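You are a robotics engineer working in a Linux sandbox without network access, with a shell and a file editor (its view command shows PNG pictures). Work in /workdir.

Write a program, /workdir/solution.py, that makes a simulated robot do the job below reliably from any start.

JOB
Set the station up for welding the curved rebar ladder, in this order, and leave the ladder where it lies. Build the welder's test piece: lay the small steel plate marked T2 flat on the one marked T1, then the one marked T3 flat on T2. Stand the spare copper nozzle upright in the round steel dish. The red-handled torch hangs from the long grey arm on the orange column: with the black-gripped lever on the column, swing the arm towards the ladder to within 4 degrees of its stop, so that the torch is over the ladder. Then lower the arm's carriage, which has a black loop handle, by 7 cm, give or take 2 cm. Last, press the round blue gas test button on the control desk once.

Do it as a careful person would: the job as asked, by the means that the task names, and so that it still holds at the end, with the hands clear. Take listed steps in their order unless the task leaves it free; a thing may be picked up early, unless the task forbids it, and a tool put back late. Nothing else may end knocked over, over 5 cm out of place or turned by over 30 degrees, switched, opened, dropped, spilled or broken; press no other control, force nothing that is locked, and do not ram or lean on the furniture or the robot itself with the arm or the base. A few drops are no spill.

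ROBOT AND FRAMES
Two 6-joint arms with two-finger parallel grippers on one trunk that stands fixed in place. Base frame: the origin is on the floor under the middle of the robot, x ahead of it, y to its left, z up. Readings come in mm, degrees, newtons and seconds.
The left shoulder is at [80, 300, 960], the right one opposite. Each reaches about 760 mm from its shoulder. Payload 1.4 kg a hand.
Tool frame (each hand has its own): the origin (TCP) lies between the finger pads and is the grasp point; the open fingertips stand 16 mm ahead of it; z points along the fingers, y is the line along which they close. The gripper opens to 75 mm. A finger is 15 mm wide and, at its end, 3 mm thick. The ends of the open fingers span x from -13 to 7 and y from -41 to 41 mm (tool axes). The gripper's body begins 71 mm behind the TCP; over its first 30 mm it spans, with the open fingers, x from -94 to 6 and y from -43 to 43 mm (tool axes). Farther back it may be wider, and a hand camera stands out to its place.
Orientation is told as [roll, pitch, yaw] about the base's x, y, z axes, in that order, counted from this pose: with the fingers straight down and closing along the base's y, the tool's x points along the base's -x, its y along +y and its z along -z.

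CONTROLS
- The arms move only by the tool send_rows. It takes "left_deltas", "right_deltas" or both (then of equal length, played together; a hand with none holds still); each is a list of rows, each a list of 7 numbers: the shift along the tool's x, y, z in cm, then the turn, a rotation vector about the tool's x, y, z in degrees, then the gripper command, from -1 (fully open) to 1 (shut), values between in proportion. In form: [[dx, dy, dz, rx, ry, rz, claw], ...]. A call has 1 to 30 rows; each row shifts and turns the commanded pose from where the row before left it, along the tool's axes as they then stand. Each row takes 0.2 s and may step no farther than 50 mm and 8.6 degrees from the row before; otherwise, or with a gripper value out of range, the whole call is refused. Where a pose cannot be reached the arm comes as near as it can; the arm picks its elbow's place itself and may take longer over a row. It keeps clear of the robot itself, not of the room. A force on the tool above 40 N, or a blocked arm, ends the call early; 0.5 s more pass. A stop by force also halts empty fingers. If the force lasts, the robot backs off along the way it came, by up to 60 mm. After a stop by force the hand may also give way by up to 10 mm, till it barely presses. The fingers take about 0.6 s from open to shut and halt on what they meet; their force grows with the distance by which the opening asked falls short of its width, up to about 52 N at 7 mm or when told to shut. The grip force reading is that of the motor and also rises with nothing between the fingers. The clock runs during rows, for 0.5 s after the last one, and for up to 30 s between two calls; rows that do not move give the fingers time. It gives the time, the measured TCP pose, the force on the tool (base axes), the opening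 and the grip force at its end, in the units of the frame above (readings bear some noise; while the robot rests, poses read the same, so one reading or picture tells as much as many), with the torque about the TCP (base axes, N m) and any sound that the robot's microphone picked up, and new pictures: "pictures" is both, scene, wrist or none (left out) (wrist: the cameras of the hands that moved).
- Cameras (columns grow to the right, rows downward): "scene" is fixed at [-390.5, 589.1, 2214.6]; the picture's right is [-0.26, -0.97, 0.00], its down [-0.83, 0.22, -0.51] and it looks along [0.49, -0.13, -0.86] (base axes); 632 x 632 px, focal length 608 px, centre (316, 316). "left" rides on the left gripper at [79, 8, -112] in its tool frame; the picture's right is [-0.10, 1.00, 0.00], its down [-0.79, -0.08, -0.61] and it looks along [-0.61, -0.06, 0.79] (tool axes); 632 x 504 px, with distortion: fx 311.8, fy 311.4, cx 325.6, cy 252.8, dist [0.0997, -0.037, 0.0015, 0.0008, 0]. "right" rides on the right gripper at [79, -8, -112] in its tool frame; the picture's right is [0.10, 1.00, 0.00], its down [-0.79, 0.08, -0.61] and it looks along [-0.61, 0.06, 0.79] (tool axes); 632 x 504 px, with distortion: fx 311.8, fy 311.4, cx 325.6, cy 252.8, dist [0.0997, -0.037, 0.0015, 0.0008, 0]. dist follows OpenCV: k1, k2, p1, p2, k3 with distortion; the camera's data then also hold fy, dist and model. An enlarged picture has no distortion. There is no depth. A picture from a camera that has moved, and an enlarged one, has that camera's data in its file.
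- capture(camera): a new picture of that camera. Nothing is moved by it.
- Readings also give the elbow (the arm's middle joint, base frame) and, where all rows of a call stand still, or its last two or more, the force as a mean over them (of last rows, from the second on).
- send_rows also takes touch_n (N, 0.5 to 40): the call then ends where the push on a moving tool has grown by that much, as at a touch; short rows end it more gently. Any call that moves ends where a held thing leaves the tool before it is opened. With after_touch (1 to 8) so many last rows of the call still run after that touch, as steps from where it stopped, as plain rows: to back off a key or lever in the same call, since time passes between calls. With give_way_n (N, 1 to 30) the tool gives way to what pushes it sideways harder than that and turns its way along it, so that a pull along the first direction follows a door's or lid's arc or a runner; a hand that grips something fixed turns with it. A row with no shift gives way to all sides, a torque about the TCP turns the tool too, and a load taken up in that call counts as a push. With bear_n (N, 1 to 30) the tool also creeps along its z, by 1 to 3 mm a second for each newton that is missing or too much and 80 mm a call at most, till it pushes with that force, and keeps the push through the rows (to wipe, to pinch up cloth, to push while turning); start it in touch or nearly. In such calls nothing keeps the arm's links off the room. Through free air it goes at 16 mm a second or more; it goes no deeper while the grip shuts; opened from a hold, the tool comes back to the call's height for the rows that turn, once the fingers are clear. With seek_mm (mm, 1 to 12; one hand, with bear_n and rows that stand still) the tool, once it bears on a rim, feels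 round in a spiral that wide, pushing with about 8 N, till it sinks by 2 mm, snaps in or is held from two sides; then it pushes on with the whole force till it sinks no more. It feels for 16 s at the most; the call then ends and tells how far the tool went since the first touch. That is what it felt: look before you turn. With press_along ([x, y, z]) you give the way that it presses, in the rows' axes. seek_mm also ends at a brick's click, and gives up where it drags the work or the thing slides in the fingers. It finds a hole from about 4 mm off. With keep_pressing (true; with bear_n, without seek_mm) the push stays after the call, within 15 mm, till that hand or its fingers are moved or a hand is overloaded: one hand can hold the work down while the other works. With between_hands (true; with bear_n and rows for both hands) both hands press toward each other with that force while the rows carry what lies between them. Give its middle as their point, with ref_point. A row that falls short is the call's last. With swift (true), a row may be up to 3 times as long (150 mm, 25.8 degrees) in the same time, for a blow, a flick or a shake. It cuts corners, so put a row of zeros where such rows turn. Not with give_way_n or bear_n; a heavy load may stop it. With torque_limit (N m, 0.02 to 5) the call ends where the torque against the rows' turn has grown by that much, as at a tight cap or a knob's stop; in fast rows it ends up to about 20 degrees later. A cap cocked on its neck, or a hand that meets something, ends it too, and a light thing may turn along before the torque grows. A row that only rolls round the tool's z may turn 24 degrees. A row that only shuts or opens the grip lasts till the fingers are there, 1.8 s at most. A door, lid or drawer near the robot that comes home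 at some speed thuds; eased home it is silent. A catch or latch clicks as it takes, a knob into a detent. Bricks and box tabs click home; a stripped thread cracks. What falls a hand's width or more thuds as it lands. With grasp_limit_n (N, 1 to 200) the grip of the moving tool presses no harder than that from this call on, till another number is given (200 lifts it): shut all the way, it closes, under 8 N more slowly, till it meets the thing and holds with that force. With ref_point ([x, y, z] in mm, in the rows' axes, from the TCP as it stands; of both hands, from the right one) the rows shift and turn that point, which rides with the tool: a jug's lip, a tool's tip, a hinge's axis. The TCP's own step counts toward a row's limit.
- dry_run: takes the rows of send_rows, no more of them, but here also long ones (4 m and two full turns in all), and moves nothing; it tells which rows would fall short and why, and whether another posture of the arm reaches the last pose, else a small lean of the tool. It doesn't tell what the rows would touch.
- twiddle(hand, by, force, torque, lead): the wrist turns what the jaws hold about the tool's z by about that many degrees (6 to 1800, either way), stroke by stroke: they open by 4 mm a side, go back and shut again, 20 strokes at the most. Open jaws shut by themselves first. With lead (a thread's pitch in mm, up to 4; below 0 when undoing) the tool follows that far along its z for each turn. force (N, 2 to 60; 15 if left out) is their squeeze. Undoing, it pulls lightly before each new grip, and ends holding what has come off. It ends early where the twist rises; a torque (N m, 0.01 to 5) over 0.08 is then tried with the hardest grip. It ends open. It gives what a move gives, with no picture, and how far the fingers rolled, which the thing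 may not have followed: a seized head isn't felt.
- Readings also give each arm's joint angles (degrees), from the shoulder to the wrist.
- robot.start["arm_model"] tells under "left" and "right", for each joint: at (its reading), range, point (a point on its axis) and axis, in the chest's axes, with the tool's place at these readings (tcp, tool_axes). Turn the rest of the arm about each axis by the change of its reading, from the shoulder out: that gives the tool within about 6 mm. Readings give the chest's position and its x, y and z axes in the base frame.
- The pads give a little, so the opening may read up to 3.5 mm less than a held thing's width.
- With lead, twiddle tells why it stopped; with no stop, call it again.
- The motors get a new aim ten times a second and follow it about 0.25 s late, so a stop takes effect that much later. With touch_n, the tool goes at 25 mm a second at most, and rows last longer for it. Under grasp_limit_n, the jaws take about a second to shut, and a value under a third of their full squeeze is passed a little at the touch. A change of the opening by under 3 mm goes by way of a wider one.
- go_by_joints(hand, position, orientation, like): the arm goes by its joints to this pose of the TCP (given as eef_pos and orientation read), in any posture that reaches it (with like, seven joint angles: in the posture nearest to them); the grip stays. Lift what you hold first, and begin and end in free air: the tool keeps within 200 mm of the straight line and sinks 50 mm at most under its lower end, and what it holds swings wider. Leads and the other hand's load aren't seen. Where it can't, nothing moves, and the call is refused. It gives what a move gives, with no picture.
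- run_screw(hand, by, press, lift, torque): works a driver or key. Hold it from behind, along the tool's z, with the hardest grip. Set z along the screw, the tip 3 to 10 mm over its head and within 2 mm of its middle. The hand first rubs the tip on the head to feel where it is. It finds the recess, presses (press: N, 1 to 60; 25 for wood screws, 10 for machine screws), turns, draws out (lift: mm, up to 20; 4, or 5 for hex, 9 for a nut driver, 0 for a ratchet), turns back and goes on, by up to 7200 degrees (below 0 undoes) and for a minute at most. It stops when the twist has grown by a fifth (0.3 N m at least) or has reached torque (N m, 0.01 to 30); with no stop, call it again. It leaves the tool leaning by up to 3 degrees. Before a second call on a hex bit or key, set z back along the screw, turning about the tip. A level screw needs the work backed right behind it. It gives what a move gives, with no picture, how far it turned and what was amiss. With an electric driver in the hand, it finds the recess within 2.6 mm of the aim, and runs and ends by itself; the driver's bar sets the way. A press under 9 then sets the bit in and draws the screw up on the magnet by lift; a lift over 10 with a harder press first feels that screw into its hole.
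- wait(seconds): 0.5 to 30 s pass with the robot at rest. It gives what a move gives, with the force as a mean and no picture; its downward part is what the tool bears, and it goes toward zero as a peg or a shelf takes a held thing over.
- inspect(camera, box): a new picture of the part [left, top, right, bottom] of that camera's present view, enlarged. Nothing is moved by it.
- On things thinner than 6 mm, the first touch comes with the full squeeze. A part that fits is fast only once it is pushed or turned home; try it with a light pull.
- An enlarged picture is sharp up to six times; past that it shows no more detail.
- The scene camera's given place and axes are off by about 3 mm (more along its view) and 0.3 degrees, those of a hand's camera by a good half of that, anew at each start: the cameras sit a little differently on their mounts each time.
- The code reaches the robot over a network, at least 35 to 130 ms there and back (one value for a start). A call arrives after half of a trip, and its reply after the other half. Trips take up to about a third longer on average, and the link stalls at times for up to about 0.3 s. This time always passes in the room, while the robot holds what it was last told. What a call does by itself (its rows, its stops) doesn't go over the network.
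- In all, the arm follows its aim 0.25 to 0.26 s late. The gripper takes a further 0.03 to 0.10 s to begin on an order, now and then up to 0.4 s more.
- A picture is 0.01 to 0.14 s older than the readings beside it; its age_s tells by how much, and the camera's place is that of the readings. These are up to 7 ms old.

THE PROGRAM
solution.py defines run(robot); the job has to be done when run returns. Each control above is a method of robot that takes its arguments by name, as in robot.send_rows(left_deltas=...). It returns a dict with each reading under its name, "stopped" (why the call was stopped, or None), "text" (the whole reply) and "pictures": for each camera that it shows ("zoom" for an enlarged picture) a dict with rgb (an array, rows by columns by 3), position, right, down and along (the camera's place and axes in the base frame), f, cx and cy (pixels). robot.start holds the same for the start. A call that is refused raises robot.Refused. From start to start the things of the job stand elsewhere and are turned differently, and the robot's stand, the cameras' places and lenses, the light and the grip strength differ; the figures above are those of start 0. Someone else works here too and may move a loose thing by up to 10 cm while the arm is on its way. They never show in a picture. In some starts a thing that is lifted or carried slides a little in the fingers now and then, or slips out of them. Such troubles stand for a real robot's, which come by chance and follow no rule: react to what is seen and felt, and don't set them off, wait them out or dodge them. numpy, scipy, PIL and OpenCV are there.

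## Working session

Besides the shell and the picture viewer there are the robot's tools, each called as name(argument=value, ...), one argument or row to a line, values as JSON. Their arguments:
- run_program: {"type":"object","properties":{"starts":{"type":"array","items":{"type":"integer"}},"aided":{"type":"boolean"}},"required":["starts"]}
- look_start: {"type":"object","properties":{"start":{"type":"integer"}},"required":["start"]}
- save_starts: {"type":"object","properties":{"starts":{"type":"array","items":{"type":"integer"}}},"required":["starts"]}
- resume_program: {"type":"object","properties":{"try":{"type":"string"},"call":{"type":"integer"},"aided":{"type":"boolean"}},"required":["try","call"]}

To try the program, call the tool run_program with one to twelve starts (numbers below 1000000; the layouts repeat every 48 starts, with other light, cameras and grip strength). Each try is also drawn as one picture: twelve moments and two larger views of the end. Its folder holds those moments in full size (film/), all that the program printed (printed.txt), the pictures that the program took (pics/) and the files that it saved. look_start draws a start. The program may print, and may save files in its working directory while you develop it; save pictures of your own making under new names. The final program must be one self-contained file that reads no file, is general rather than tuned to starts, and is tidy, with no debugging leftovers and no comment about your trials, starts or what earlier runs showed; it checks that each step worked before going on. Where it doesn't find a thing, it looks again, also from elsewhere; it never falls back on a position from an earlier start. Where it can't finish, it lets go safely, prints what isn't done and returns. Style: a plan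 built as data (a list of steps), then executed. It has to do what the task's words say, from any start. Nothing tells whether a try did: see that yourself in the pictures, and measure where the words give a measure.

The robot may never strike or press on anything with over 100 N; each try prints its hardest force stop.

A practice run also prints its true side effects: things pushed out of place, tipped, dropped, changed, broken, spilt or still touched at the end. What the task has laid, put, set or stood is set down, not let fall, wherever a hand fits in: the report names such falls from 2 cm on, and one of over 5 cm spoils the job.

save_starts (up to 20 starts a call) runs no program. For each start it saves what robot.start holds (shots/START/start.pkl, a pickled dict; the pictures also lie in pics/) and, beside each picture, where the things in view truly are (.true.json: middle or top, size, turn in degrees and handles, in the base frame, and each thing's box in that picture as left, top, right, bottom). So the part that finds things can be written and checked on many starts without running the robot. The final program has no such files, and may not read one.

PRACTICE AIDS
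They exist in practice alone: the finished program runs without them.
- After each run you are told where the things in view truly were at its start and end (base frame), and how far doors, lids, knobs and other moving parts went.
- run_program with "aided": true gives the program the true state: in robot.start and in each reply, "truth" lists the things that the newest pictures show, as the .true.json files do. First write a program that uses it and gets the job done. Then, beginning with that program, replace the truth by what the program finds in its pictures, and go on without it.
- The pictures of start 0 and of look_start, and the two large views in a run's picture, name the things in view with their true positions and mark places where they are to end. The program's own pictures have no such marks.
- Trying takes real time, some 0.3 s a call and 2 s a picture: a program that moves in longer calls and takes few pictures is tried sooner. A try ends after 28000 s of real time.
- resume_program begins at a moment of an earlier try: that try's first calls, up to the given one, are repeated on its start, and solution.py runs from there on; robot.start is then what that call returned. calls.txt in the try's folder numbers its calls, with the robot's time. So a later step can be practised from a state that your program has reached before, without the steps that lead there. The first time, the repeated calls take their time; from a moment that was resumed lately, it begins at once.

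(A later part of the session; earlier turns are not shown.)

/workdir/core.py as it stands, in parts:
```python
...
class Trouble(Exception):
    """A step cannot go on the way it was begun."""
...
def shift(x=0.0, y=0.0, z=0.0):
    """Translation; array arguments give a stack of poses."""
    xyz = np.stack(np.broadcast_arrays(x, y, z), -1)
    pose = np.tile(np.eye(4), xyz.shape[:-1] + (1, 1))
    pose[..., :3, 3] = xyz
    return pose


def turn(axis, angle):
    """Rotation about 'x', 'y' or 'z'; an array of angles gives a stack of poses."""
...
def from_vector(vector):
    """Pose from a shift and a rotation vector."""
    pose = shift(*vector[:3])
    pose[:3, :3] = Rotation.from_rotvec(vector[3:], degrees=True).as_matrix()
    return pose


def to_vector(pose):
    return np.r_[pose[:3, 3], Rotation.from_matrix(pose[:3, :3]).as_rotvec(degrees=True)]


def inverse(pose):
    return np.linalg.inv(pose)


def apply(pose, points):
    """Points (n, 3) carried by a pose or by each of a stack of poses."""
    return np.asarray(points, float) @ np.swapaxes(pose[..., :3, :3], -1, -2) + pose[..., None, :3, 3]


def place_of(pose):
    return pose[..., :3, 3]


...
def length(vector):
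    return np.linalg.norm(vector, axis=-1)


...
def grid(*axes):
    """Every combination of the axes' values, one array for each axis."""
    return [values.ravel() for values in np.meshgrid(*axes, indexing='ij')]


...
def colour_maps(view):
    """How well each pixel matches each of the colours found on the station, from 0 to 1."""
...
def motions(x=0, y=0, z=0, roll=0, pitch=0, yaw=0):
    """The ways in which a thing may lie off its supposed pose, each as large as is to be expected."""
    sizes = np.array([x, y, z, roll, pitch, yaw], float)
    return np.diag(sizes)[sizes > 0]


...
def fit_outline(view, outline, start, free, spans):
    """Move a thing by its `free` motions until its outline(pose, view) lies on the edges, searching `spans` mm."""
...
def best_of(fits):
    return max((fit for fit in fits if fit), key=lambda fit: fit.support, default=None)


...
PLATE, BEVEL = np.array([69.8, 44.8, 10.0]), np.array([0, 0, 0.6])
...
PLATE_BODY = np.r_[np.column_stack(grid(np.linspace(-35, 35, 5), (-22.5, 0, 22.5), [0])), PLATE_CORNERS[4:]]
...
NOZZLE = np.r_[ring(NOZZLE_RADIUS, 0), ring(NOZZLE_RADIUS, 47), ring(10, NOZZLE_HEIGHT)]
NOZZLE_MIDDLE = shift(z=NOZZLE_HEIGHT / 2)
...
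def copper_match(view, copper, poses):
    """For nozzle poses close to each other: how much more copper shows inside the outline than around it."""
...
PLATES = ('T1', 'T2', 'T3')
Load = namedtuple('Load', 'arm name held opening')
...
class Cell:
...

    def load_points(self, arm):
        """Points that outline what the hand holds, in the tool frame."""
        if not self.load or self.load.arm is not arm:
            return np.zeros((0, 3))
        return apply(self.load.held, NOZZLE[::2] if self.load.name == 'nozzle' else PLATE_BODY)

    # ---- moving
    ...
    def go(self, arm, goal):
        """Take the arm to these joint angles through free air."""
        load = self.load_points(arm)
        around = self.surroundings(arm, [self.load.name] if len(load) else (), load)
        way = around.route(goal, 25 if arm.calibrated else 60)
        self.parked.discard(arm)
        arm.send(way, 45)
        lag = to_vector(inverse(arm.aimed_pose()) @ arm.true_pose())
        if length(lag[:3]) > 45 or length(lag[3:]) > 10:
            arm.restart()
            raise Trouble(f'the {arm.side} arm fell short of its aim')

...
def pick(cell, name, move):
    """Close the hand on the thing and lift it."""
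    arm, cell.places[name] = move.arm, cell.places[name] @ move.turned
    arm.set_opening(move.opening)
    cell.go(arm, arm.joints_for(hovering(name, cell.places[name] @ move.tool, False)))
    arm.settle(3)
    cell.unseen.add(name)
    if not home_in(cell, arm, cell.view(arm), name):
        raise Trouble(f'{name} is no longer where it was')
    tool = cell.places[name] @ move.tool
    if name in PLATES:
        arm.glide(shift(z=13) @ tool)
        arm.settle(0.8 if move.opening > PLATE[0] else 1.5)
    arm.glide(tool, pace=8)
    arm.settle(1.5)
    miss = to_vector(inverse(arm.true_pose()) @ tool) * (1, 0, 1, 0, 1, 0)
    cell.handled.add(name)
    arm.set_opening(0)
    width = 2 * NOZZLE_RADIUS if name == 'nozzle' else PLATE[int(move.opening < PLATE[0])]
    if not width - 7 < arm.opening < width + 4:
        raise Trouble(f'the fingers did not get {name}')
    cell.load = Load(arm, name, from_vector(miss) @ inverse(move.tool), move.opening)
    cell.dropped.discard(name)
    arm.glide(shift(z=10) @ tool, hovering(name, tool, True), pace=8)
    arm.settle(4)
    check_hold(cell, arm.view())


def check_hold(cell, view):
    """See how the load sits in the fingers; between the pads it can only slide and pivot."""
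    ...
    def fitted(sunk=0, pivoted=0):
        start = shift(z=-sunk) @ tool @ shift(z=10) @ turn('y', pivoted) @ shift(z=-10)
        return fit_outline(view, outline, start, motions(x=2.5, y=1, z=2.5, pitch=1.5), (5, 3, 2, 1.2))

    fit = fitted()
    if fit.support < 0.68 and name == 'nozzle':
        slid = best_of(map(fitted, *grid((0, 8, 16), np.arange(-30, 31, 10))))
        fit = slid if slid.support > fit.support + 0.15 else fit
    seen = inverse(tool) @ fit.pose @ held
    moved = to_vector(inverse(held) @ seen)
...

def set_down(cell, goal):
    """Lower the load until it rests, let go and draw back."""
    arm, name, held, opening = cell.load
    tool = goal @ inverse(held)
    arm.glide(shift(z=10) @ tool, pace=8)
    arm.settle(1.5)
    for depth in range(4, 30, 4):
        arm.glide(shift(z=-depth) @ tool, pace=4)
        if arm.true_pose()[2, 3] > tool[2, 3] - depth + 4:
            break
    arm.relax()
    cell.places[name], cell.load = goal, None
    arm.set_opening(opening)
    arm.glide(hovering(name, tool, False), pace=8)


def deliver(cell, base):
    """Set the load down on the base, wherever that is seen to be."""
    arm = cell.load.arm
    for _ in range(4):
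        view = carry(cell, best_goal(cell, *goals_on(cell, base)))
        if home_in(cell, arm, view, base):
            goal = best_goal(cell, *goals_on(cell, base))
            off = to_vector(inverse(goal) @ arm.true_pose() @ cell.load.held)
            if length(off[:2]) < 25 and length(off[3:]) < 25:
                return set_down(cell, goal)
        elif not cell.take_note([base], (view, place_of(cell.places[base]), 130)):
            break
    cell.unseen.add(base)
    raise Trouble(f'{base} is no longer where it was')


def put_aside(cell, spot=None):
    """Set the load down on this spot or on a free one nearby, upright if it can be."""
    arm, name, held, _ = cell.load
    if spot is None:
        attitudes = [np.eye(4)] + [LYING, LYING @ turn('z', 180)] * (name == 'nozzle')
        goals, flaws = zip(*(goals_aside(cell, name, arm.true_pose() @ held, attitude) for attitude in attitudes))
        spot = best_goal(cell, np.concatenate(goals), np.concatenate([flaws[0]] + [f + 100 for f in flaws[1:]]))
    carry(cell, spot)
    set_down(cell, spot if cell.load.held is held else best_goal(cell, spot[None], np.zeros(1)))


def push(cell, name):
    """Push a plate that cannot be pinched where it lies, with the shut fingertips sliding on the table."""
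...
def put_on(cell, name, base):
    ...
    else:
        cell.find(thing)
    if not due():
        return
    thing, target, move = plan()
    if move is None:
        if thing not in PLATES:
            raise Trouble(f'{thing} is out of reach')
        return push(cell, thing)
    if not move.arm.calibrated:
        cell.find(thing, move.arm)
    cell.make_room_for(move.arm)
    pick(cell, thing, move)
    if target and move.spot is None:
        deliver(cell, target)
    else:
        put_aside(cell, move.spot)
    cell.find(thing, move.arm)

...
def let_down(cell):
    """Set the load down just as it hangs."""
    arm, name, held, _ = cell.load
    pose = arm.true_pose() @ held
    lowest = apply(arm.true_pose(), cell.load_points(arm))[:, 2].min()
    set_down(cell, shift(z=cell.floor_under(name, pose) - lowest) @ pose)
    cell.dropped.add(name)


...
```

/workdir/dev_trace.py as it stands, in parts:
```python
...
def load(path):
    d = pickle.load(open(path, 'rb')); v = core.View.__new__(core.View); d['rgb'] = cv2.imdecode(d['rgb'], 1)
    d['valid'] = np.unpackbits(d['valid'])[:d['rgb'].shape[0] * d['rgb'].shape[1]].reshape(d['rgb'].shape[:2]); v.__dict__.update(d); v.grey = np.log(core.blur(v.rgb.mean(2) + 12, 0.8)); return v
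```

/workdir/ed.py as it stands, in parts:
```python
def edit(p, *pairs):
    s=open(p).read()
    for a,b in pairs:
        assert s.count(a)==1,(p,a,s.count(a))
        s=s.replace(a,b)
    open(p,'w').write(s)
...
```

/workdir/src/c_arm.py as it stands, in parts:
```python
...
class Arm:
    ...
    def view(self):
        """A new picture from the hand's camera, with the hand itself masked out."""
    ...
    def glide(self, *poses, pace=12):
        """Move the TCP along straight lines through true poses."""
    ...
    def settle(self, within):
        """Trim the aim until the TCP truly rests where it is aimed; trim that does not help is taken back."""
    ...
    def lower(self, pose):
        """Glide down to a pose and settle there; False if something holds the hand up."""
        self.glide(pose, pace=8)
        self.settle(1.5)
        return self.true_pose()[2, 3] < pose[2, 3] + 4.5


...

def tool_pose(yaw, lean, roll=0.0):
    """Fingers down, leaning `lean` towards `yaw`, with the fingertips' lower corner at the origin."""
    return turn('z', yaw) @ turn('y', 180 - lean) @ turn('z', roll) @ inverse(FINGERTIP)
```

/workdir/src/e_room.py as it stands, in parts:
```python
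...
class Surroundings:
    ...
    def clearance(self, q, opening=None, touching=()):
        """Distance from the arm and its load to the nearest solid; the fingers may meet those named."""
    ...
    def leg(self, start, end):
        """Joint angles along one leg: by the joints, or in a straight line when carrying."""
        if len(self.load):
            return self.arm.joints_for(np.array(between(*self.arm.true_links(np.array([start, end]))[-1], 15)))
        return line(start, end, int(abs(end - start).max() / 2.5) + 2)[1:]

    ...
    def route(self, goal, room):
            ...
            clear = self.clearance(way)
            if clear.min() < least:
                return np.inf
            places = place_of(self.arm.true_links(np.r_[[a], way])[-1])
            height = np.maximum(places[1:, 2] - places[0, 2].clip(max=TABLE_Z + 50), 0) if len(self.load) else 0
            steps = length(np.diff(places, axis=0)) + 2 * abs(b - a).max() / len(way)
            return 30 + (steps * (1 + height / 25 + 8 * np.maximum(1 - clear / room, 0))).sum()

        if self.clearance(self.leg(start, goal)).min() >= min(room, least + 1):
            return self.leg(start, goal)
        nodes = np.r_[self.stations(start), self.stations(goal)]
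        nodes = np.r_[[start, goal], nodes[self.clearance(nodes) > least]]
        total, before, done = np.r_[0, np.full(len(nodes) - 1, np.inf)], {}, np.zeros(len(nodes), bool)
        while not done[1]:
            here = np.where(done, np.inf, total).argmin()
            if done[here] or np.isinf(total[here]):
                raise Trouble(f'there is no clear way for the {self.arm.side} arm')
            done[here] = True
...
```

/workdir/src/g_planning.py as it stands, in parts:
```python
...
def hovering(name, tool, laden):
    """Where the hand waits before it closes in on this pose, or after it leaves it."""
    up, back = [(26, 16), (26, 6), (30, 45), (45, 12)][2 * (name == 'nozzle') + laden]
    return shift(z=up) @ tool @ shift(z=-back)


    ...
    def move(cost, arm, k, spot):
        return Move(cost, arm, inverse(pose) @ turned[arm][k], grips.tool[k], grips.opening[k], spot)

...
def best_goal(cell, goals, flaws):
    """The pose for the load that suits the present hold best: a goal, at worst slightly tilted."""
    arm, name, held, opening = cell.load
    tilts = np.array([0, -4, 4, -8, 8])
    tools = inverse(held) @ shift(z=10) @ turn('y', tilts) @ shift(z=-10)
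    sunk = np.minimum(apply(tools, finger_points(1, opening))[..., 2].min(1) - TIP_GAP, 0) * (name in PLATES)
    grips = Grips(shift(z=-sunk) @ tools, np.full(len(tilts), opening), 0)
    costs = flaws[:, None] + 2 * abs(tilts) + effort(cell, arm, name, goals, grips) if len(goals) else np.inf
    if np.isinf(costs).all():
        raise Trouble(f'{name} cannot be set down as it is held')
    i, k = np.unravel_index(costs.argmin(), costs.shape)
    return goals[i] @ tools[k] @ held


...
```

```bash
cd /workdir && python3 - <<'E'
from ed import *
edit('src/e_room.py',
('''        if self.clearance(self.leg(start, goal)).min() >= min(room, least + 1):
''','''        if self.clearance(self.leg(start, goal)).min() > room / 2:
'''))
edit('src/f_cell.py',
('''    def load_points(self, arm):
        """Points that outline what the hand holds, in the tool frame."""
        if not self.load or self.load.arm is not arm:
            return np.zeros((0, 3))
        return apply(self.load.held, NOZZLE[::2] if self.load.name == 'nozzle' else PLATE_BODY)
''','''    def load_points(self, arm, slide=0):
        """Points that outline what the hand holds, in the tool frame; the nozzle may yet slide down this far."""
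        if not self.load or self.load.arm is not arm:
            return np.zeros((0, 3))
        if self.load.name in PLATES:
            return apply(self.load.held, PLATE_BODY)
        points = apply(self.load.held, NOZZLE[::2])
        return np.r_[points, points - slide * arm.true_pose()[2, :3]]
'''),
('''        load = self.load_points(arm)
        around''','''        load = self.load_points(arm, slide=25)
        around'''))
edit('src/h_handling.py',
('''    if name in PLATES:
        arm.glide(shift(z=13) @ tool)
        arm.settle(0.8 if move.opening > PLATE[0] else 1.5)
    arm.glide(tool, pace=8)
    arm.settle(1.5)
''','''    for aside in shift(y=[0, 2, -2, 4]):
        arm.glide(shift(z=13) @ tool @ aside)
        arm.settle(0.8 if move.opening > PLATE[0] else 1.5)
        if arm.lower(tool @ aside):
            break
    else:
        raise Trouble(f'the fingers do not get down around {name}')
'''),
('''        start = shift(z=-sunk) @ tool @ shift(z=10) @ turn('y', pivoted) @ shift(z=-10)
        return fit_outline(view, outline, start, motions(x=2.5, y=1, z=2.5, pitch=1.5), (5, 3, 2, 1.2))

    fit = fitted()
    if fit.support < 0.68 and name == 'nozzle':
        slid = best_of(map(fitted, *grid((0, 8, 16), np.arange(-30, 31, 10))))
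        fit = slid if slid.support > fit.support + 0.15 else fit
''','''        start = tool @ pivot(pivoted) @ shift(*-sunk * tool[2, :3])
        return fit_outline(view, outline, start, motions(x=2.5, y=1, z=2.5, pitch=1.5), (5, 3, 2, 1.2))

    fit = fitted()
    if name == 'nozzle':
        slides = np.arange(0, 46, 2)
        copper = copper_match(view, colour_maps(view)['copper'], shift(z=-5 - slides) @ tool @ held)
        fit = best_of([fit, fitted(slides[copper.argmax()])])
        if fit.support < 0.68:
            swung = best_of(map(fitted, *grid(slides[::5], np.arange(-30, 31, 10))))
            fit = swung if swung.support > fit.support + 0.15 else fit
'''),
('''def set_down(cell, goal):
    """Lower the load until it rests, let go and draw back."""
    arm, name, held, opening = cell.load
    tool = goal @ inverse(held)
    arm.glide(shift(z=10) @ tool, pace=8)
    arm.settle(1.5)
    for depth''','''def set_down(cell, goal):
    """Set the load down at its goal; False, with the load raised again, if it meets something above it."""
    arm, name, held, _ = cell.load
    tool = goal @ inverse(held)
    if arm.lower(shift(z=10) @ tool):
        let_go(cell, goal)
        return True
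    arm.glide(hovering(name, tool, True), pace=8)
    return False


def let_go(cell, goal):
    """Lower the load until it rests, open the fingers and draw back."""
    arm, name, held, opening = cell.load
    tool = goal @ inverse(held)
    for depth'''),
('''            if length(off[:2]) < 25 and length(off[3:]) < 25:
                return set_down(cell, goal)
''','''            if length(off[:2]) < 25 and length(off[3:]) < 25 and set_down(cell, goal):
                return
'''),
('''    raise Trouble(f'{base} is no longer where it was')
''','''    raise Trouble(f'{cell.load.name} cannot be brought onto {base}')
'''),
('''    set_down(cell, spot if cell.load.held is held else best_goal(cell, spot[None], np.zeros(1)))
''','''    if not set_down(cell, spot if cell.load.held is held else best_goal(cell, spot[None], np.zeros(1))):
        raise Trouble(f'{name} meets something on its way down')
'''),
('''        return push(cell, thing)
''','''        push(cell, thing)
        return
'''))
edit('src/j_plan.py',("    set_down(cell, shift(z=cell.floor_under","    let_go(cell, shift(z=cell.floor_under"))
edit('src/g_planning.py',("tools = inverse(held) @ shift(z=10) @ turn('y', tilts) @ shift(z=-10)","tools = inverse(held) @ pivot(tilts)"))
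edit('src/c_arm.py',('''def tool_pose(yaw''','''def pivot(angle):
    """A turn about the line between the finger pads, in the tool frame."""
    return shift(z=10) @ turn('y', angle) @ shift(z=-10)


def tool_pose(yaw'''))
E
./mk.sh e5.py; cat > t36.py <<'E'
import dev_trace, core, re, sys, glob, numpy as np
from core import *
np.set_printoptions(precision=1,suppress=True,linewidth=200)
class A:
    opening=20
    def true_pose(s): return s.p
class C: pass
for run in sorted(glob.glob('runs/02[237]_*')):
    lines=open(f'{run}/log.txt').read().split('\n')
    for i,l in enumerate(lines):
        m=re.search(r'check_hold\( view(\d+) \) -> None Load\(nozzle \[(.*)\]',l)
        if m:
            v=dev_trace.load(f'{run}/views/{m[1]}.pkl'); 
            if not getattr(v,'fits',None): continue
            a=A(); a.p=v.fits[0][1]; held=from_vector(np.array(eval(m[2]))); c=C(); c.load=Load(a,'nozzle',held,60)
            check_hold(c,v); first=to_vector(inverse(held)@c.load.held); check_hold(c,v)
            ts=[t for t in (v.truth or []) if 'nozzle' in t['name']]
            print(run[5:],m[1],first,to_vector(inverse(held)@c.load.held),place_of(a.p@c.load.held@NOZZLE_MIDDLE)-ts[0]['centre'] if ts else '')
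E
python3 t36.py
```

```text
023_start1 235 [ 0.  0.  0.  0. -0.  0.] [ 0.  0.  0.  0. -0.  0.] [-18.7  10.2  -1.6]
023_start1 238 [ 0.  0. -0.  0.  0.  0.] [ 0.  0. -0.  0.  0.  0.] [-18.1   9.2  -2.5]
023_start10 118 [-0.  0.  0.  0. -0.  0.] [-0.  0.  0.  0. -0.  0.] [-11.1  -7.4   2.4]
023_start10 121 [-0.  0.  0.  0. -0.  0.] [-0.  0.  0.  0. -0.  0.] [-8.9 -6.   1.9]
023_start11 142 [ 0.  0. -0.  0.  0.  0.] [ 0.  0. -0.  0.  0.  0.] [-5.2  3.  -0.4]
023_start11 144 [ 0.  0. -0.  0.  0.  0.] [ 0.  0. -0.  0.  0.  0.] [-5.2  3.3  0.8]
023_start12 765 [-0.  0.  0.  0.  0.  0.] [-0.  0.  0.  0.  0.  0.] [0.8 9.1 0.9]
023_start12 768 [-0.  0.  0.  0.  0.  0.] [-0.  0.  0.  0.  0.  0.] [-0.8  7.7  0.1]
023_start18 146 [0. 0. 0. 0. 0. 0.] [0. 0. 0. 0. 0. 0.] [ 3.2 -0.6 -1. ]
023_start18 149 [0. 0. 0. 0. 0. 0.] [0. 0. 0. 0. 0. 0.] [ 3.4  0.4 -1.9]
023_start8 132 [0. 0. 0. 0. 0. 0.] [0. 0. 0. 0. 0. 0.] [5.1 1.8 2.4]
023_start8 135 [0. 0. 0. 0. 0. 0.] [0. 0. 0. 0. 0. 0.] [4.4 0.9 3.2]
027_start18 152 [-0.  0.  0.  0. -0.  0.] [-0.  0.  0.  0. -0.  0.] [ 3.9 -1.8 -0.3]
027_start18 156 [-0.  0.  0.  0. -0.  0.] [-0.  0.  0.  0. -0.  0.] [ 4.1 -0.3 -1.1]
027_start27 177 [ -0.7   0.5 -25.4   0.    0.1  -0. ] [ -0.7   0.5 -25.4   0.    0.1  -0. ] [ 3.4 -5.3  1.7]
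027_start27 184 [  0.7   0.2 -27.4  -0.   -0.7  -0. ] [  0.7   0.2 -27.4  -0.   -0.7  -0. ] [ 1.9 -5.5  0.3]
027_start27 186 [  0.6   0.4 -26.6   0.   -0.2  -0. ] [  0.6   0.4 -26.6   0.   -0.2  -0. ] [ 1.3 -4.6 -0.7]
027_start28 139 [-0.  0.  0.  0.  0.  0.] [-0.  0.  0.  0.  0.  0.] [6.7 1.7 1.1]
027_start28 143 [-0.  0.  0.  0.  0.  0.] [-0.  0.  0.  0.  0.  0.] [6.3 1.2 0.6]
```

run_program(
  starts=[27,2,4,5,13,14],
  aided=true,
)

```text
start 27: the program ran to its end; ended at 658 s after 313 calls; force stops 0; side effects: none; picture: runs/029_start27/film.png
truly, at the start (base frame, mm): steel test coupon middle [730.0, 233.0, 905.0], turned 62.0 degrees; steel test coupon middle [674.0, 76.0, 905.0], turned -148.0 degrees; steel test coupon middle [731.0, -37.0, 905.0], turned 69.0 degrees; copper gas nozzle middle [642.0, -474.0, 936.0], turned 167.0 degrees; steel parts dish middle [625.0, -234.0, 921.0], turned 62.0 degrees; torch swing lever middle [473.0, 852.0, 1192.0], turned to 25.0 degrees (shut 0.0, open 32.0); torch lift carriage middle [479.0, 809.0, 1257.0], slid to 90.0 (shut -8.0, open 100.0); gas test button middle [218.0, 625.0, 930.0], slid to -0.0 (shut 0.0, open 5.0); curved rebar ladder middle [1495.0, -395.0, 913.0], turned 180.0 degrees; weld button middle [310.0, 625.0, 930.0], slid to -0.0 (shut 0.0, open 5.0); wire brush middle [805.0, 360.0, 920.0], turned -87.0 degrees; bend button middle [126.0, 625.0, 930.0], slid to -0.0 (shut 0.0, open 5.0); pusher valve knob middle [310.0, 715.0, 938.0], turned to 0.0 degrees (shut 0.0, open 76.0)
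truly, at the end (base frame, mm): steel test coupon middle [677.0, 73.0, 915.0], turned 53.0 degrees; steel test coupon middle [674.0, 76.0, 905.0], turned -148.0 degrees; steel test coupon middle [681.0, 75.0, 925.0], turned 53.0 degrees; copper gas nozzle middle [629.0, -234.0, 951.0], turned -163.0 degrees; steel parts dish middle [625.0, -234.0, 921.0], turned 63.0 degrees; torch swing lever middle [470.0, 853.0, 1192.0], turned to 0.0 degrees (shut 0.0, open 32.0); torch lift carriage middle [457.0, 811.0, 1188.0], slid to 21.2 (shut -8.0, open 100.0); gas test button middle [218.0, 625.0, 930.0], slid to -0.0 (shut 0.0, open 5.0); curved rebar ladder middle [1495.0, -395.0, 913.0], turned 180.0 degrees; weld button middle [310.0, 625.0, 930.0], slid to -0.0 (shut 0.0, open 5.0); pusher valve knob middle [310.0, 715.0, 938.0], turned to 0.0 degrees (shut 0.0, open 76.0); bend button middle [126.0, 625.0, 930.0], slid to -0.0 (shut 0.0, open 5.0); clamp valve knob middle [218.0, 715.0, 938.0], turned to 0.0 degrees (shut 0.0, open 76.0); current dial middle [126.0, 715.0, 941.0], turned to 0.0 degrees (shut 0.0, open 240.0); return button middle [34.0, 625.0, 930.0], slid to -0.0 (shut 0.0, open 5.0); welder switch middle [34.0, 715.0, 938.0], turned to 0.0 degrees (shut 0.0, open 76.0)
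truly, parts that move: torch swing lever turns from 0 (shut) to 32 (open) degrees: 25 at the start, -0 to 25 on the way, 0 at the end; torch lift carriage slides from -8 (shut) to 100 (open) mm: 90 at the start, 21.2 to 90 on the way, 21.2 at the end; gas test button slides from 0 (shut) to 5 (open) mm: -0 at the start, -0 to 5 on the way, -0 at the end; weld button slides from 0 (shut) to 5 (open) mm: -0 at the start, -0 to -0 on the way, -0 at the end; bend button slides from 0 (shut) to 5 (open) mm: -0 at the start, -0 to -0 on the way, -0 at the end; pusher valve knob turns from 0 (shut) to 76 (open) degrees: 0 at the start, 0 to 0 on the way, 0 at the end; return button slides from 0 (shut) to 5 (open) mm: -0 at the start, -0 to -0 on the way, -0 at the end; current dial turns from 0 (shut) to 240 (open) degrees: 0 at the start, 0 to 0 on the way, 0 at the end
lay plate T2 on T1: the left arm was stopped: stopped in row 1 (left hand): the held thing left the tool; the commanded pose is now the measured one

start 2: the program ran to its end; ended at 370 s after 194 calls; force stops 0; side effects: none; picture: runs/029_start2/film.png
truly, at the start (base frame, mm): steel test coupon middle [538.0, 213.0, 905.0], turned -8.0 degrees; steel test coupon middle [549.0, 94.0, 905.0], turned -30.0 degrees; steel test coupon middle [436.0, -20.0, 905.0], turned -121.0 degrees; copper gas nozzle middle [525.0, -424.0, 936.0], turned 133.0 degrees; steel parts dish middle [501.0, -190.0, 921.0], turned 116.0 degrees; torch swing lever middle [273.0, 952.0, 1192.0], turned to 25.0 degrees (shut 0.0, open 32.0); torch lift carriage middle [279.0, 909.0, 1257.0], slid to 90.0 (shut -8.0, open 100.0); gas test button middle [18.0, 725.0, 930.0], slid to -0.0 (shut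 0.0, open 5.0); curved rebar ladder middle [1295.0, -295.0, 913.0], turned 180.0 degrees; wire brush middle [605.0, 460.0, 920.0], turned -87.0 degrees; spanner middle [665.0, 390.0, 904.0], turned -96.0 degrees
truly, at the end (base frame, mm): steel test coupon middle [551.0, 93.0, 915.0], turned -30.0 degrees; steel test coupon middle [555.0, 96.0, 925.0], turned -160.0 degrees; copper gas nozzle middle [505.0, -188.0, 951.0], turned 167.0 degrees; steel parts dish middle [501.0, -190.0, 921.0], turned 116.0 degrees; torch swing lever middle [270.0, 953.0, 1192.0], turned to 0.0 degrees (shut 0.0, open 32.0); torch lift carriage middle [257.0, 911.0, 1187.0], slid to 20.1 (shut -8.0, open 100.0); gas test button middle [18.0, 725.0, 930.0], slid to -0.0 (shut 0.0, open 5.0); curved rebar ladder middle [1295.0, -295.0, 913.0], turned 180.0 degrees; weld button middle [110.0, 725.0, 930.0], slid to -0.0 (shut 0.0, open 5.0); wire brush middle [605.0, 460.0, 920.0], turned -87.0 degrees; pusher valve knob middle [110.0, 815.0, 938.0], turned to 0.0 degrees (shut 0.0, open 76.0); torch arm middle [336.0, 852.0, 1272.0], slid to 100.0 (shut 0.0, open 220.0); spanner middle [665.0, 390.0, 904.0], turned -96.0 degrees; clamp valve knob middle [18.0, 815.0, 938.0], turned to 0.0 degrees (shut 0.0, open 76.0); bend button middle [-74.0, 725.0, 930.0], slid to -0.0 (shut 0.0, open 5.0)
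truly, parts that move: torch swing lever turns from 0 (shut) to 32 (open) degrees: 25 at the start, -0 to 25 on the way, 0 at the end; torch lift carriage slides from -8 (shut) to 100 (open) mm: 90 at the start, 20.1 to 90 on the way, 20.1 at the end; gas test button slides from 0 (shut) to 5 (open) mm: -0 at the start, -0 to 5 on the way, -0 at the end; weld button slides from 0 (shut) to 5 (open) mm: -0 at the start, -0 to -0 on the way, -0 at the end; pusher valve knob turns from 0 (shut) to 76 (open) degrees: 0 at the start, 0 to 0 on the way, 0 at the end; clamp valve knob turns from 0 (shut) to 76 (open) degrees: 0 at the start, 0 to 0 on the way, 0 at the end; near outer centring finger slides from 0 (shut) to 170 (open) mm: 0 at the start, 0 to 0 on the way, 0 at the end; bend button slides from 0 (shut) to 5 (open) mm: -0 at the start, -0 to -0 on the way, -0 at the end

start 4: the program ran to its end; ended at 394 s after 217 calls; force stops 0; side effects: none; picture: runs/029_start4/film.png
truly, at the start (base frame, mm): steel test coupon middle [603.0, -9.0, 905.0], turned -129.0 degrees; steel test coupon middle [633.0, -184.0, 905.0], turned -52.0 degrees; steel test coupon middle [547.0, -163.0, 905.0], turned -74.0 degrees; copper gas nozzle middle [711.0, -454.0, 936.0], turned -15.0 degrees; steel parts dish middle [579.0, -365.0, 921.0], turned 173.0 degrees; torch swing lever middle [423.0, 902.0, 1192.0], turned to 25.0 degrees (shut 0.0, open 32.0); torch lift carriage middle [429.0, 859.0, 1257.0], slid to 90.0 (shut -8.0, open 100.0); gas test button middle [168.0, 675.0, 930.0], slid to -0.0 (shut 0.0, open 5.0); curved rebar ladder middle [1445.0, -345.0, 913.0], turned 180.0 degrees; ribbed cross bar middle [745.0, -195.0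, 904.0], turned -88.0 degrees; wire brush middle [755.0, 410.0, 920.0], turned -87.0 degrees; ribbed cross bar middle [775.0, -183.0, 904.0], turned -89.0 degrees; weld button middle [260.0, 675.0, 930.0], slid to -0.0 (shut 0.0, open 5.0); spanner middle [815.0, 340.0, 904.0], turned -96.0 degrees; ribbed cross bar middle [805.0, -171.0, 904.0], turned -91.0 degrees
truly, at the end (base frame, mm): steel test coupon middle [637.0, -185.0, 915.0], turned 148.0 degrees; steel test coupon middle [633.0, -184.0, 905.0], turned -52.0 degrees; steel test coupon middle [636.0, -187.0, 925.0], turned -52.0 degrees; copper gas nozzle middle [586.0, -365.0, 951.0], turned 10.0 degrees; steel parts dish middle [579.0, -365.0, 921.0], turned 173.0 degrees; torch swing lever middle [420.0, 903.0, 1192.0], turned to 0.0 degrees (shut 0.0, open 32.0); torch lift carriage middle [407.0, 861.0, 1187.0], slid to 20.0 (shut -8.0, open 100.0); gas test button middle [168.0, 675.0, 930.0], slid to -0.0 (shut 0.0, open 5.0); curved rebar ladder middle [1445.0, -345.0, 913.0], turned 180.0 degrees; weld button middle [260.0, 675.0, 930.0], slid to -0.0 (shut 0.0, open 5.0); pusher valve knob middle [260.0, 765.0, 938.0], turned to 0.0 degrees (shut 0.0, open 76.0); bend button middle [76.0, 675.0, 930.0], slid to -0.0 (shut 0.0, open 5.0); clamp valve knob middle [168.0, 765.0, 938.0], turned to 0.0 degrees (shut 0.0, open 76.0); current dial middle [76.0, 765.0, 941.0], turned to 0.0 degrees (shut 0.0, open 240.0); return button middle [-16.0, 675.0, 930.0], slid to -0.0 (shut 0.0, open 5.0); torch arm middle [486.0, 802.0, 1272.0], slid to 100.0 (shut 0.0, open 220.0)
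truly, parts that move: torch swing lever turns from 0 (shut) to 32 (open) degrees: 25 at the start, -0 to 25 on the way, 0 at the end; torch lift carriage slides from -8 (shut) to 100 (open) mm: 90 at the start, 20 to 90 on the way, 20 at the end; gas test button slides from 0 (shut) to 5 (open) mm: -0 at the start, -0 to 5 on the way, -0 at the end; weld button slides from 0 (shut) to 5 (open) mm: -0 at the start, -0 to -0 on the way, -0 at the end; pusher valve knob turns from 0 (shut) to 76 (open) degrees: 0 at the start, 0 to 0 on the way, 0 at the end; bend button slides from 0 (shut) to 5 (open) mm: -0 at the start, -0 to -0 on the way, -0 at the end; clamp valve knob turns from 0 (shut) to 76 (open) degrees: 0 at the start, 0 to 0 on the way, 0 at the end; return button slides from 0 (shut) to 5 (open) mm: -0 at the start, -0 to -0 on the way, -0 at the end

start 5: the program ran to its end; ended at 473 s after 235 calls; force stops 0; side effects: none; picture: runs/029_start5/film.png
truly, at the start (base frame, mm): steel test coupon middle [621.0, -338.0, 905.0], turned -134.0 degrees; steel test coupon middle [416.0, -401.0, 905.0], turned -82.0 degrees; steel test coupon middle [290.0, -571.0, 905.0], turned -61.0 degrees; copper gas nozzle middle [29.0, -790.0, 936.0], turned -113.0 degrees; steel parts dish middle [256.0, -870.0, 921.0], turned -46.0 degrees; torch swing lever middle [867.0, 197.0, 1192.0], turned to 25.0 degrees (shut 0.0, open 32.0); torch lift carriage middle [840.0, 162.0, 1257.0], slid to 90.0 (shut -8.0, open 100.0); gas test button middle [525.0, 217.0, 930.0], slid to -0.0 (shut 0.0, open 5.0); curved rebar ladder middle [707.0, -1407.0, 913.0], turned 135.0 degrees; return button middle [395.0, 347.0, 930.0], slid to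 -0.0 (shut 0.0, open 5.0); welder switch middle [459.0, 411.0, 938.0], turned to 0.0 degrees (shut 0.0, open 76.0); emergency stop button middle [269.0, 481.0, 960.0], slid to 0.0 (shut 0.0, open 7.0); current dial middle [524.0, 346.0, 941.0], turned to 0.0 degrees (shut 0.0, open 240.0); main switch middle [394.0, 476.0, 938.0], turned to 0.0 degrees (shut 0.0, open 76.0); clamp valve knob middle [589.0, 281.0, 938.0], turned to 0.0 degrees (shut 0.0, open 76.0); weld button middle [590.0, 152.0, 930.0], slid to -0.0 (shut 0.0, open 5.0)
truly, at the end (base frame, mm): steel test coupon middle [417.0, -401.0, 905.0], turned -82.0 degrees; steel test coupon middle [418.0, -401.0, 925.0], turned -81.0 degrees; copper gas nozzle middle [259.0, -876.0, 951.0], turned -89.0 degrees; steel parts dish middle [256.0, -870.0, 921.0], turned -46.0 degrees; torch swing lever middle [865.0, 200.0, 1192.0], turned to 0.0 degrees (shut 0.0, open 32.0); torch lift carriage middle [826.0, 179.0, 1189.0], slid to 21.5 (shut -8.0, open 100.0); gas test button middle [525.0, 217.0, 930.0], slid to -0.0 (shut 0.0, open 5.0); curved rebar ladder middle [707.0, -1407.0, 913.0], turned 135.0 degrees; emergency stop button middle [269.0, 481.0, 960.0], slid to 0.0 (shut 0.0, open 7.0); air gauge needle middle [348.0, 569.0, 988.0], turned to -0.0 degrees (shut 0.0, open 270.0); ammeter needle middle [404.0, 513.0, 988.0], turned to -0.0 degrees (shut 0.0, open 270.0); main switch middle [394.0, 476.0, 938.0], turned to 0.0 degrees (shut 0.0, open 76.0); return button middle [395.0, 347.0, 930.0], slid to -0.0 (shut 0.0, open 5.0); welder switch middle [459.0, 411.0, 938.0], turned to 0.0 degrees (shut 0.0, open 76.0); bend button middle [460.0, 282.0, 930.0], slid to -0.0 (shut 0.0, open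 5.0); current dial middle [524.0, 346.0, 941.0], turned to 0.0 degrees (shut 0.0, open 240.0)
truly, parts that move: torch swing lever turns from 0 (shut) to 32 (open) degrees: 25 at the start, -0 to 25 on the way, 0 at the end; torch lift carriage slides from -8 (shut) to 100 (open) mm: 90 at the start, 21.5 to 90 on the way, 21.5 at the end; gas test button slides from 0 (shut) to 5 (open) mm: -0 at the start, -0 to 4.7 on the way, -0 at the end; return button slides from 0 (shut) to 5 (open) mm: -0 at the start, -0 to -0 on the way, -0 at the end; welder switch turns from 0 (shut) to 76 (open) degrees: 0 at the start, 0 to 0 on the way, 0 at the end; emergency stop button slides from 0 (shut) to 7 (open) mm: 0 at the start, 0 to 0 on the way, 0 at the end; current dial turns from 0 (shut) to 240 (open) degrees: 0 at the start, 0 to 0 on the way, 0 at the end; main switch turns from 0 (shut) to 76 (open) degrees: 0 at the start, 0 to 0 on the way, 0 at the end
lay plate T2 on T1: the right arm was stopped: stopped in row 11 (right hand): the held thing left the tool; the commanded pose is now the measured one
lay plate T2 on T1: T2 is no longer where it was

start 13: the program ran to its end; ended at 402 s after 206 calls; force stops 0; side effects: none; picture: runs/029_start13/film.png
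truly, at the start (base frame, mm): steel test coupon middle [487.0, -441.0, 905.0], turned 11.0 degrees; steel test coupon middle [472.0, -558.0, 905.0], turned -11.0 degrees; steel test coupon middle [356.0, -629.0, 905.0], turned -82.0 degrees; copper gas nozzle middle [48.0, -840.0, 936.0], turned 112.0 degrees; steel parts dish middle [174.0, -679.0, 921.0], turned -17.0 degrees; torch swing lever middle [867.0, 197.0, 1192.0], turned to 25.0 degrees (shut 0.0, open 32.0); torch lift carriage middle [840.0, 162.0, 1257.0], slid to 90.0 (shut -8.0, open 100.0); gas test button middle [525.0, 217.0, 930.0], slid to -0.0 (shut 0.0, open 5.0); curved rebar ladder middle [707.0, -1407.0, 913.0], turned 135.0 degrees; return button middle [395.0, 347.0, 930.0], slid to -0.0 (shut 0.0, open 5.0); welder switch middle [459.0, 411.0, 938.0], turned to 0.0 degrees (shut 0.0, open 76.0); emergency stop button middle [269.0, 481.0, 960.0], slid to 0.0 (shut 0.0, open 7.0); current dial middle [524.0, 346.0, 941.0], turned to 0.0 degrees (shut 0.0, open 240.0); clamp valve knob middle [589.0, 281.0, 938.0], turned to 0.0 degrees (shut 0.0, open 76.0); ribbed cross bar middle [420.0, -704.0, 904.0], turned -133.0 degrees; ribbed cross bar middle [450.0, -717.0, 904.0], turned -134.0 degrees
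truly, at the end (base frame, mm): steel test coupon middle [471.0, -558.0, 915.0], turned -11.0 degrees; steel test coupon middle [472.0, -558.0, 905.0], turned -11.0 degrees; steel test coupon middle [470.0, -556.0, 925.0], turned -11.0 degrees; copper gas nozzle middle [175.0, -683.0, 951.0], turned 132.0 degrees; steel parts dish middle [174.0, -679.0, 921.0], turned -17.0 degrees; torch swing lever middle [865.0, 200.0, 1192.0], turned to 0.0 degrees (shut 0.0, open 32.0); torch lift carriage middle [826.0, 179.0, 1186.0], slid to 19.0 (shut -8.0, open 100.0); gas test button middle [525.0, 217.0, 930.0], slid to -0.0 (shut 0.0, open 5.0); curved rebar ladder middle [707.0, -1407.0, 913.0], turned 135.0 degrees; emergency stop button middle [269.0, 481.0, 960.0], slid to 0.0 (shut 0.0, open 7.0); air gauge needle middle [348.0, 569.0, 988.0], turned to -0.0 degrees (shut 0.0, open 270.0); ammeter needle middle [404.0, 513.0, 988.0], turned to -0.0 degrees (shut 0.0, open 270.0); main switch middle [394.0, 476.0, 938.0], turned to 0.0 degrees (shut 0.0, open 76.0); return button middle [395.0, 347.0, 930.0], slid to -0.0 (shut 0.0, open 5.0); air supply lever middle [167.0, 611.0, 893.0], turned to 0.0 degrees (shut 0.0, open 90.0); welder switch middle [459.0, 411.0, 938.0], turned to 0.0 degrees (shut 0.0, open 76.0)
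truly, parts that move: torch swing lever turns from 0 (shut) to 32 (open) degrees: 25 at the start, -0 to 25 on the way, 0 at the end; torch lift carriage slides from -8 (shut) to 100 (open) mm: 90 at the start, 19 to 90 on the way, 19 at the end; gas test button slides from 0 (shut) to 5 (open) mm: -0 at the start, -0 to 5 on the way, -0 at the end; return button slides from 0 (shut) to 5 (open) mm: -0 at the start, -0 to -0 on the way, -0 at the end; welder switch turns from 0 (shut) to 76 (open) degrees: 0 at the start, 0 to 0 on the way, 0 at the end; emergency stop button slides from 0 (shut) to 7 (open) mm: 0 at the start, 0 to 0 on the way, 0 at the end; current dial turns from 0 (shut) to 240 (open) degrees: 0 at the start, 0 to 0 on the way, 0 at the end; clamp valve knob turns from 0 (shut) to 76 (open) degrees: 0 at the start, 0 to 0 on the way, 0 at the end
lay plate T2 on T1: T2 is no longer where it was

start 14: the program ran to its end; ended at 391 s after 229 calls; force stops 0; side effects: none; picture: runs/029_start14/film.png
truly, at the start (base frame, mm): steel test coupon middle [630.0, 175.0, 905.0], turned -121.0 degrees; steel test coupon middle [533.0, -115.0, 905.0], turned 169.0 degrees; steel test coupon middle [568.0, -203.0, 905.0], turned 153.0 degrees; copper gas nozzle middle [635.0, -470.0, 936.0], turned -126.0 degrees; steel parts dish middle [560.0, -350.0, 921.0], turned 180.0 degrees; torch swing lever middle [473.0, 852.0, 1192.0], turned to 25.0 degrees (shut 0.0, open 32.0); torch lift carriage middle [479.0, 809.0, 1257.0], slid to 90.0 (shut -8.0, open 100.0); gas test button middle [218.0, 625.0, 930.0], slid to -0.0 (shut 0.0, open 5.0); curved rebar ladder middle [1495.0, -395.0, 913.0], turned 180.0 degrees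; weld button middle [310.0, 625.0, 930.0], slid to -0.0 (shut 0.0, open 5.0); ribbed cross bar middle [665.0, -174.0, 904.0], turned -88.0 degrees; wire brush middle [805.0, 360.0, 920.0], turned -87.0 degrees; ribbed cross bar middle [695.0, -162.0, 904.0], turned -89.0 degrees; pusher valve knob middle [310.0, 715.0, 938.0], turned to 0.0 degrees (shut 0.0, open 76.0); ribbed cross bar middle [725.0, -150.0, 904.0], turned -91.0 degrees
truly, at the end (base frame, mm): steel test coupon middle [537.0, -120.0, 915.0], turned -161.0 degrees; steel test coupon middle [533.0, -115.0, 905.0], turned 169.0 degrees; steel test coupon middle [536.0, -117.0, 925.0], turned -158.0 degrees; copper gas nozzle middle [569.0, -349.0, 951.0], turned -120.0 degrees; steel parts dish middle [560.0, -350.0, 921.0], turned 180.0 degrees; torch swing lever middle [470.0, 853.0, 1192.0], turned to 0.0 degrees (shut 0.0, open 32.0); torch lift carriage middle [457.0, 811.0, 1187.0], slid to 19.3 (shut -8.0, open 100.0); gas test button middle [218.0, 625.0, 930.0], slid to -0.0 (shut 0.0, open 5.0); curved rebar ladder middle [1495.0, -395.0, 913.0], turned 180.0 degrees; weld button middle [310.0, 625.0, 930.0], slid to -0.0 (shut 0.0, open 5.0); pusher valve knob middle [310.0, 715.0, 938.0], turned to 0.0 degrees (shut 0.0, open 76.0); bend button middle [126.0, 625.0, 930.0], slid to -0.0 (shut 0.0, open 5.0); clamp valve knob middle [218.0, 715.0, 938.0], turned to 0.0 degrees (shut 0.0, open 76.0); current dial middle [126.0, 715.0, 941.0], turned to 0.0 degrees (shut 0.0, open 240.0); return button middle [34.0, 625.0, 930.0], slid to -0.0 (shut 0.0, open 5.0); welder switch middle [34.0, 715.0, 938.0], turned to 0.0 degrees (shut 0.0, open 76.0)
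truly, parts that move: torch swing lever turns from 0 (shut) to 32 (open) degrees: 25 at the start, -0 to 25 on the way, 0 at the end; torch lift carriage slides from -8 (shut) to 100 (open) mm: 90 at the start, 19.3 to 90 on the way, 19.3 at the end; gas test button slides from 0 (shut) to 5 (open) mm: -0 at the start, -0 to 5 on the way, -0 at the end; weld button slides from 0 (shut) to 5 (open) mm: -0 at the start, -0 to -0 on the way, -0 at the end; pusher valve knob turns from 0 (shut) to 76 (open) degrees: 0 at the start, 0 to 0 on the way, 0 at the end; clamp valve knob turns from 0 (shut) to 76 (open) degrees: 0 at the start, 0 to 0 on the way, 0 at the end; current dial turns from 0 (shut) to 240 (open) degrees: 0 at the start, 0 to 0 on the way, 0 at the end; welder switch turns from 0 (shut) to 76 (open) degrees: 0 at the start, 0 to 0 on the way, 0 at the end
```

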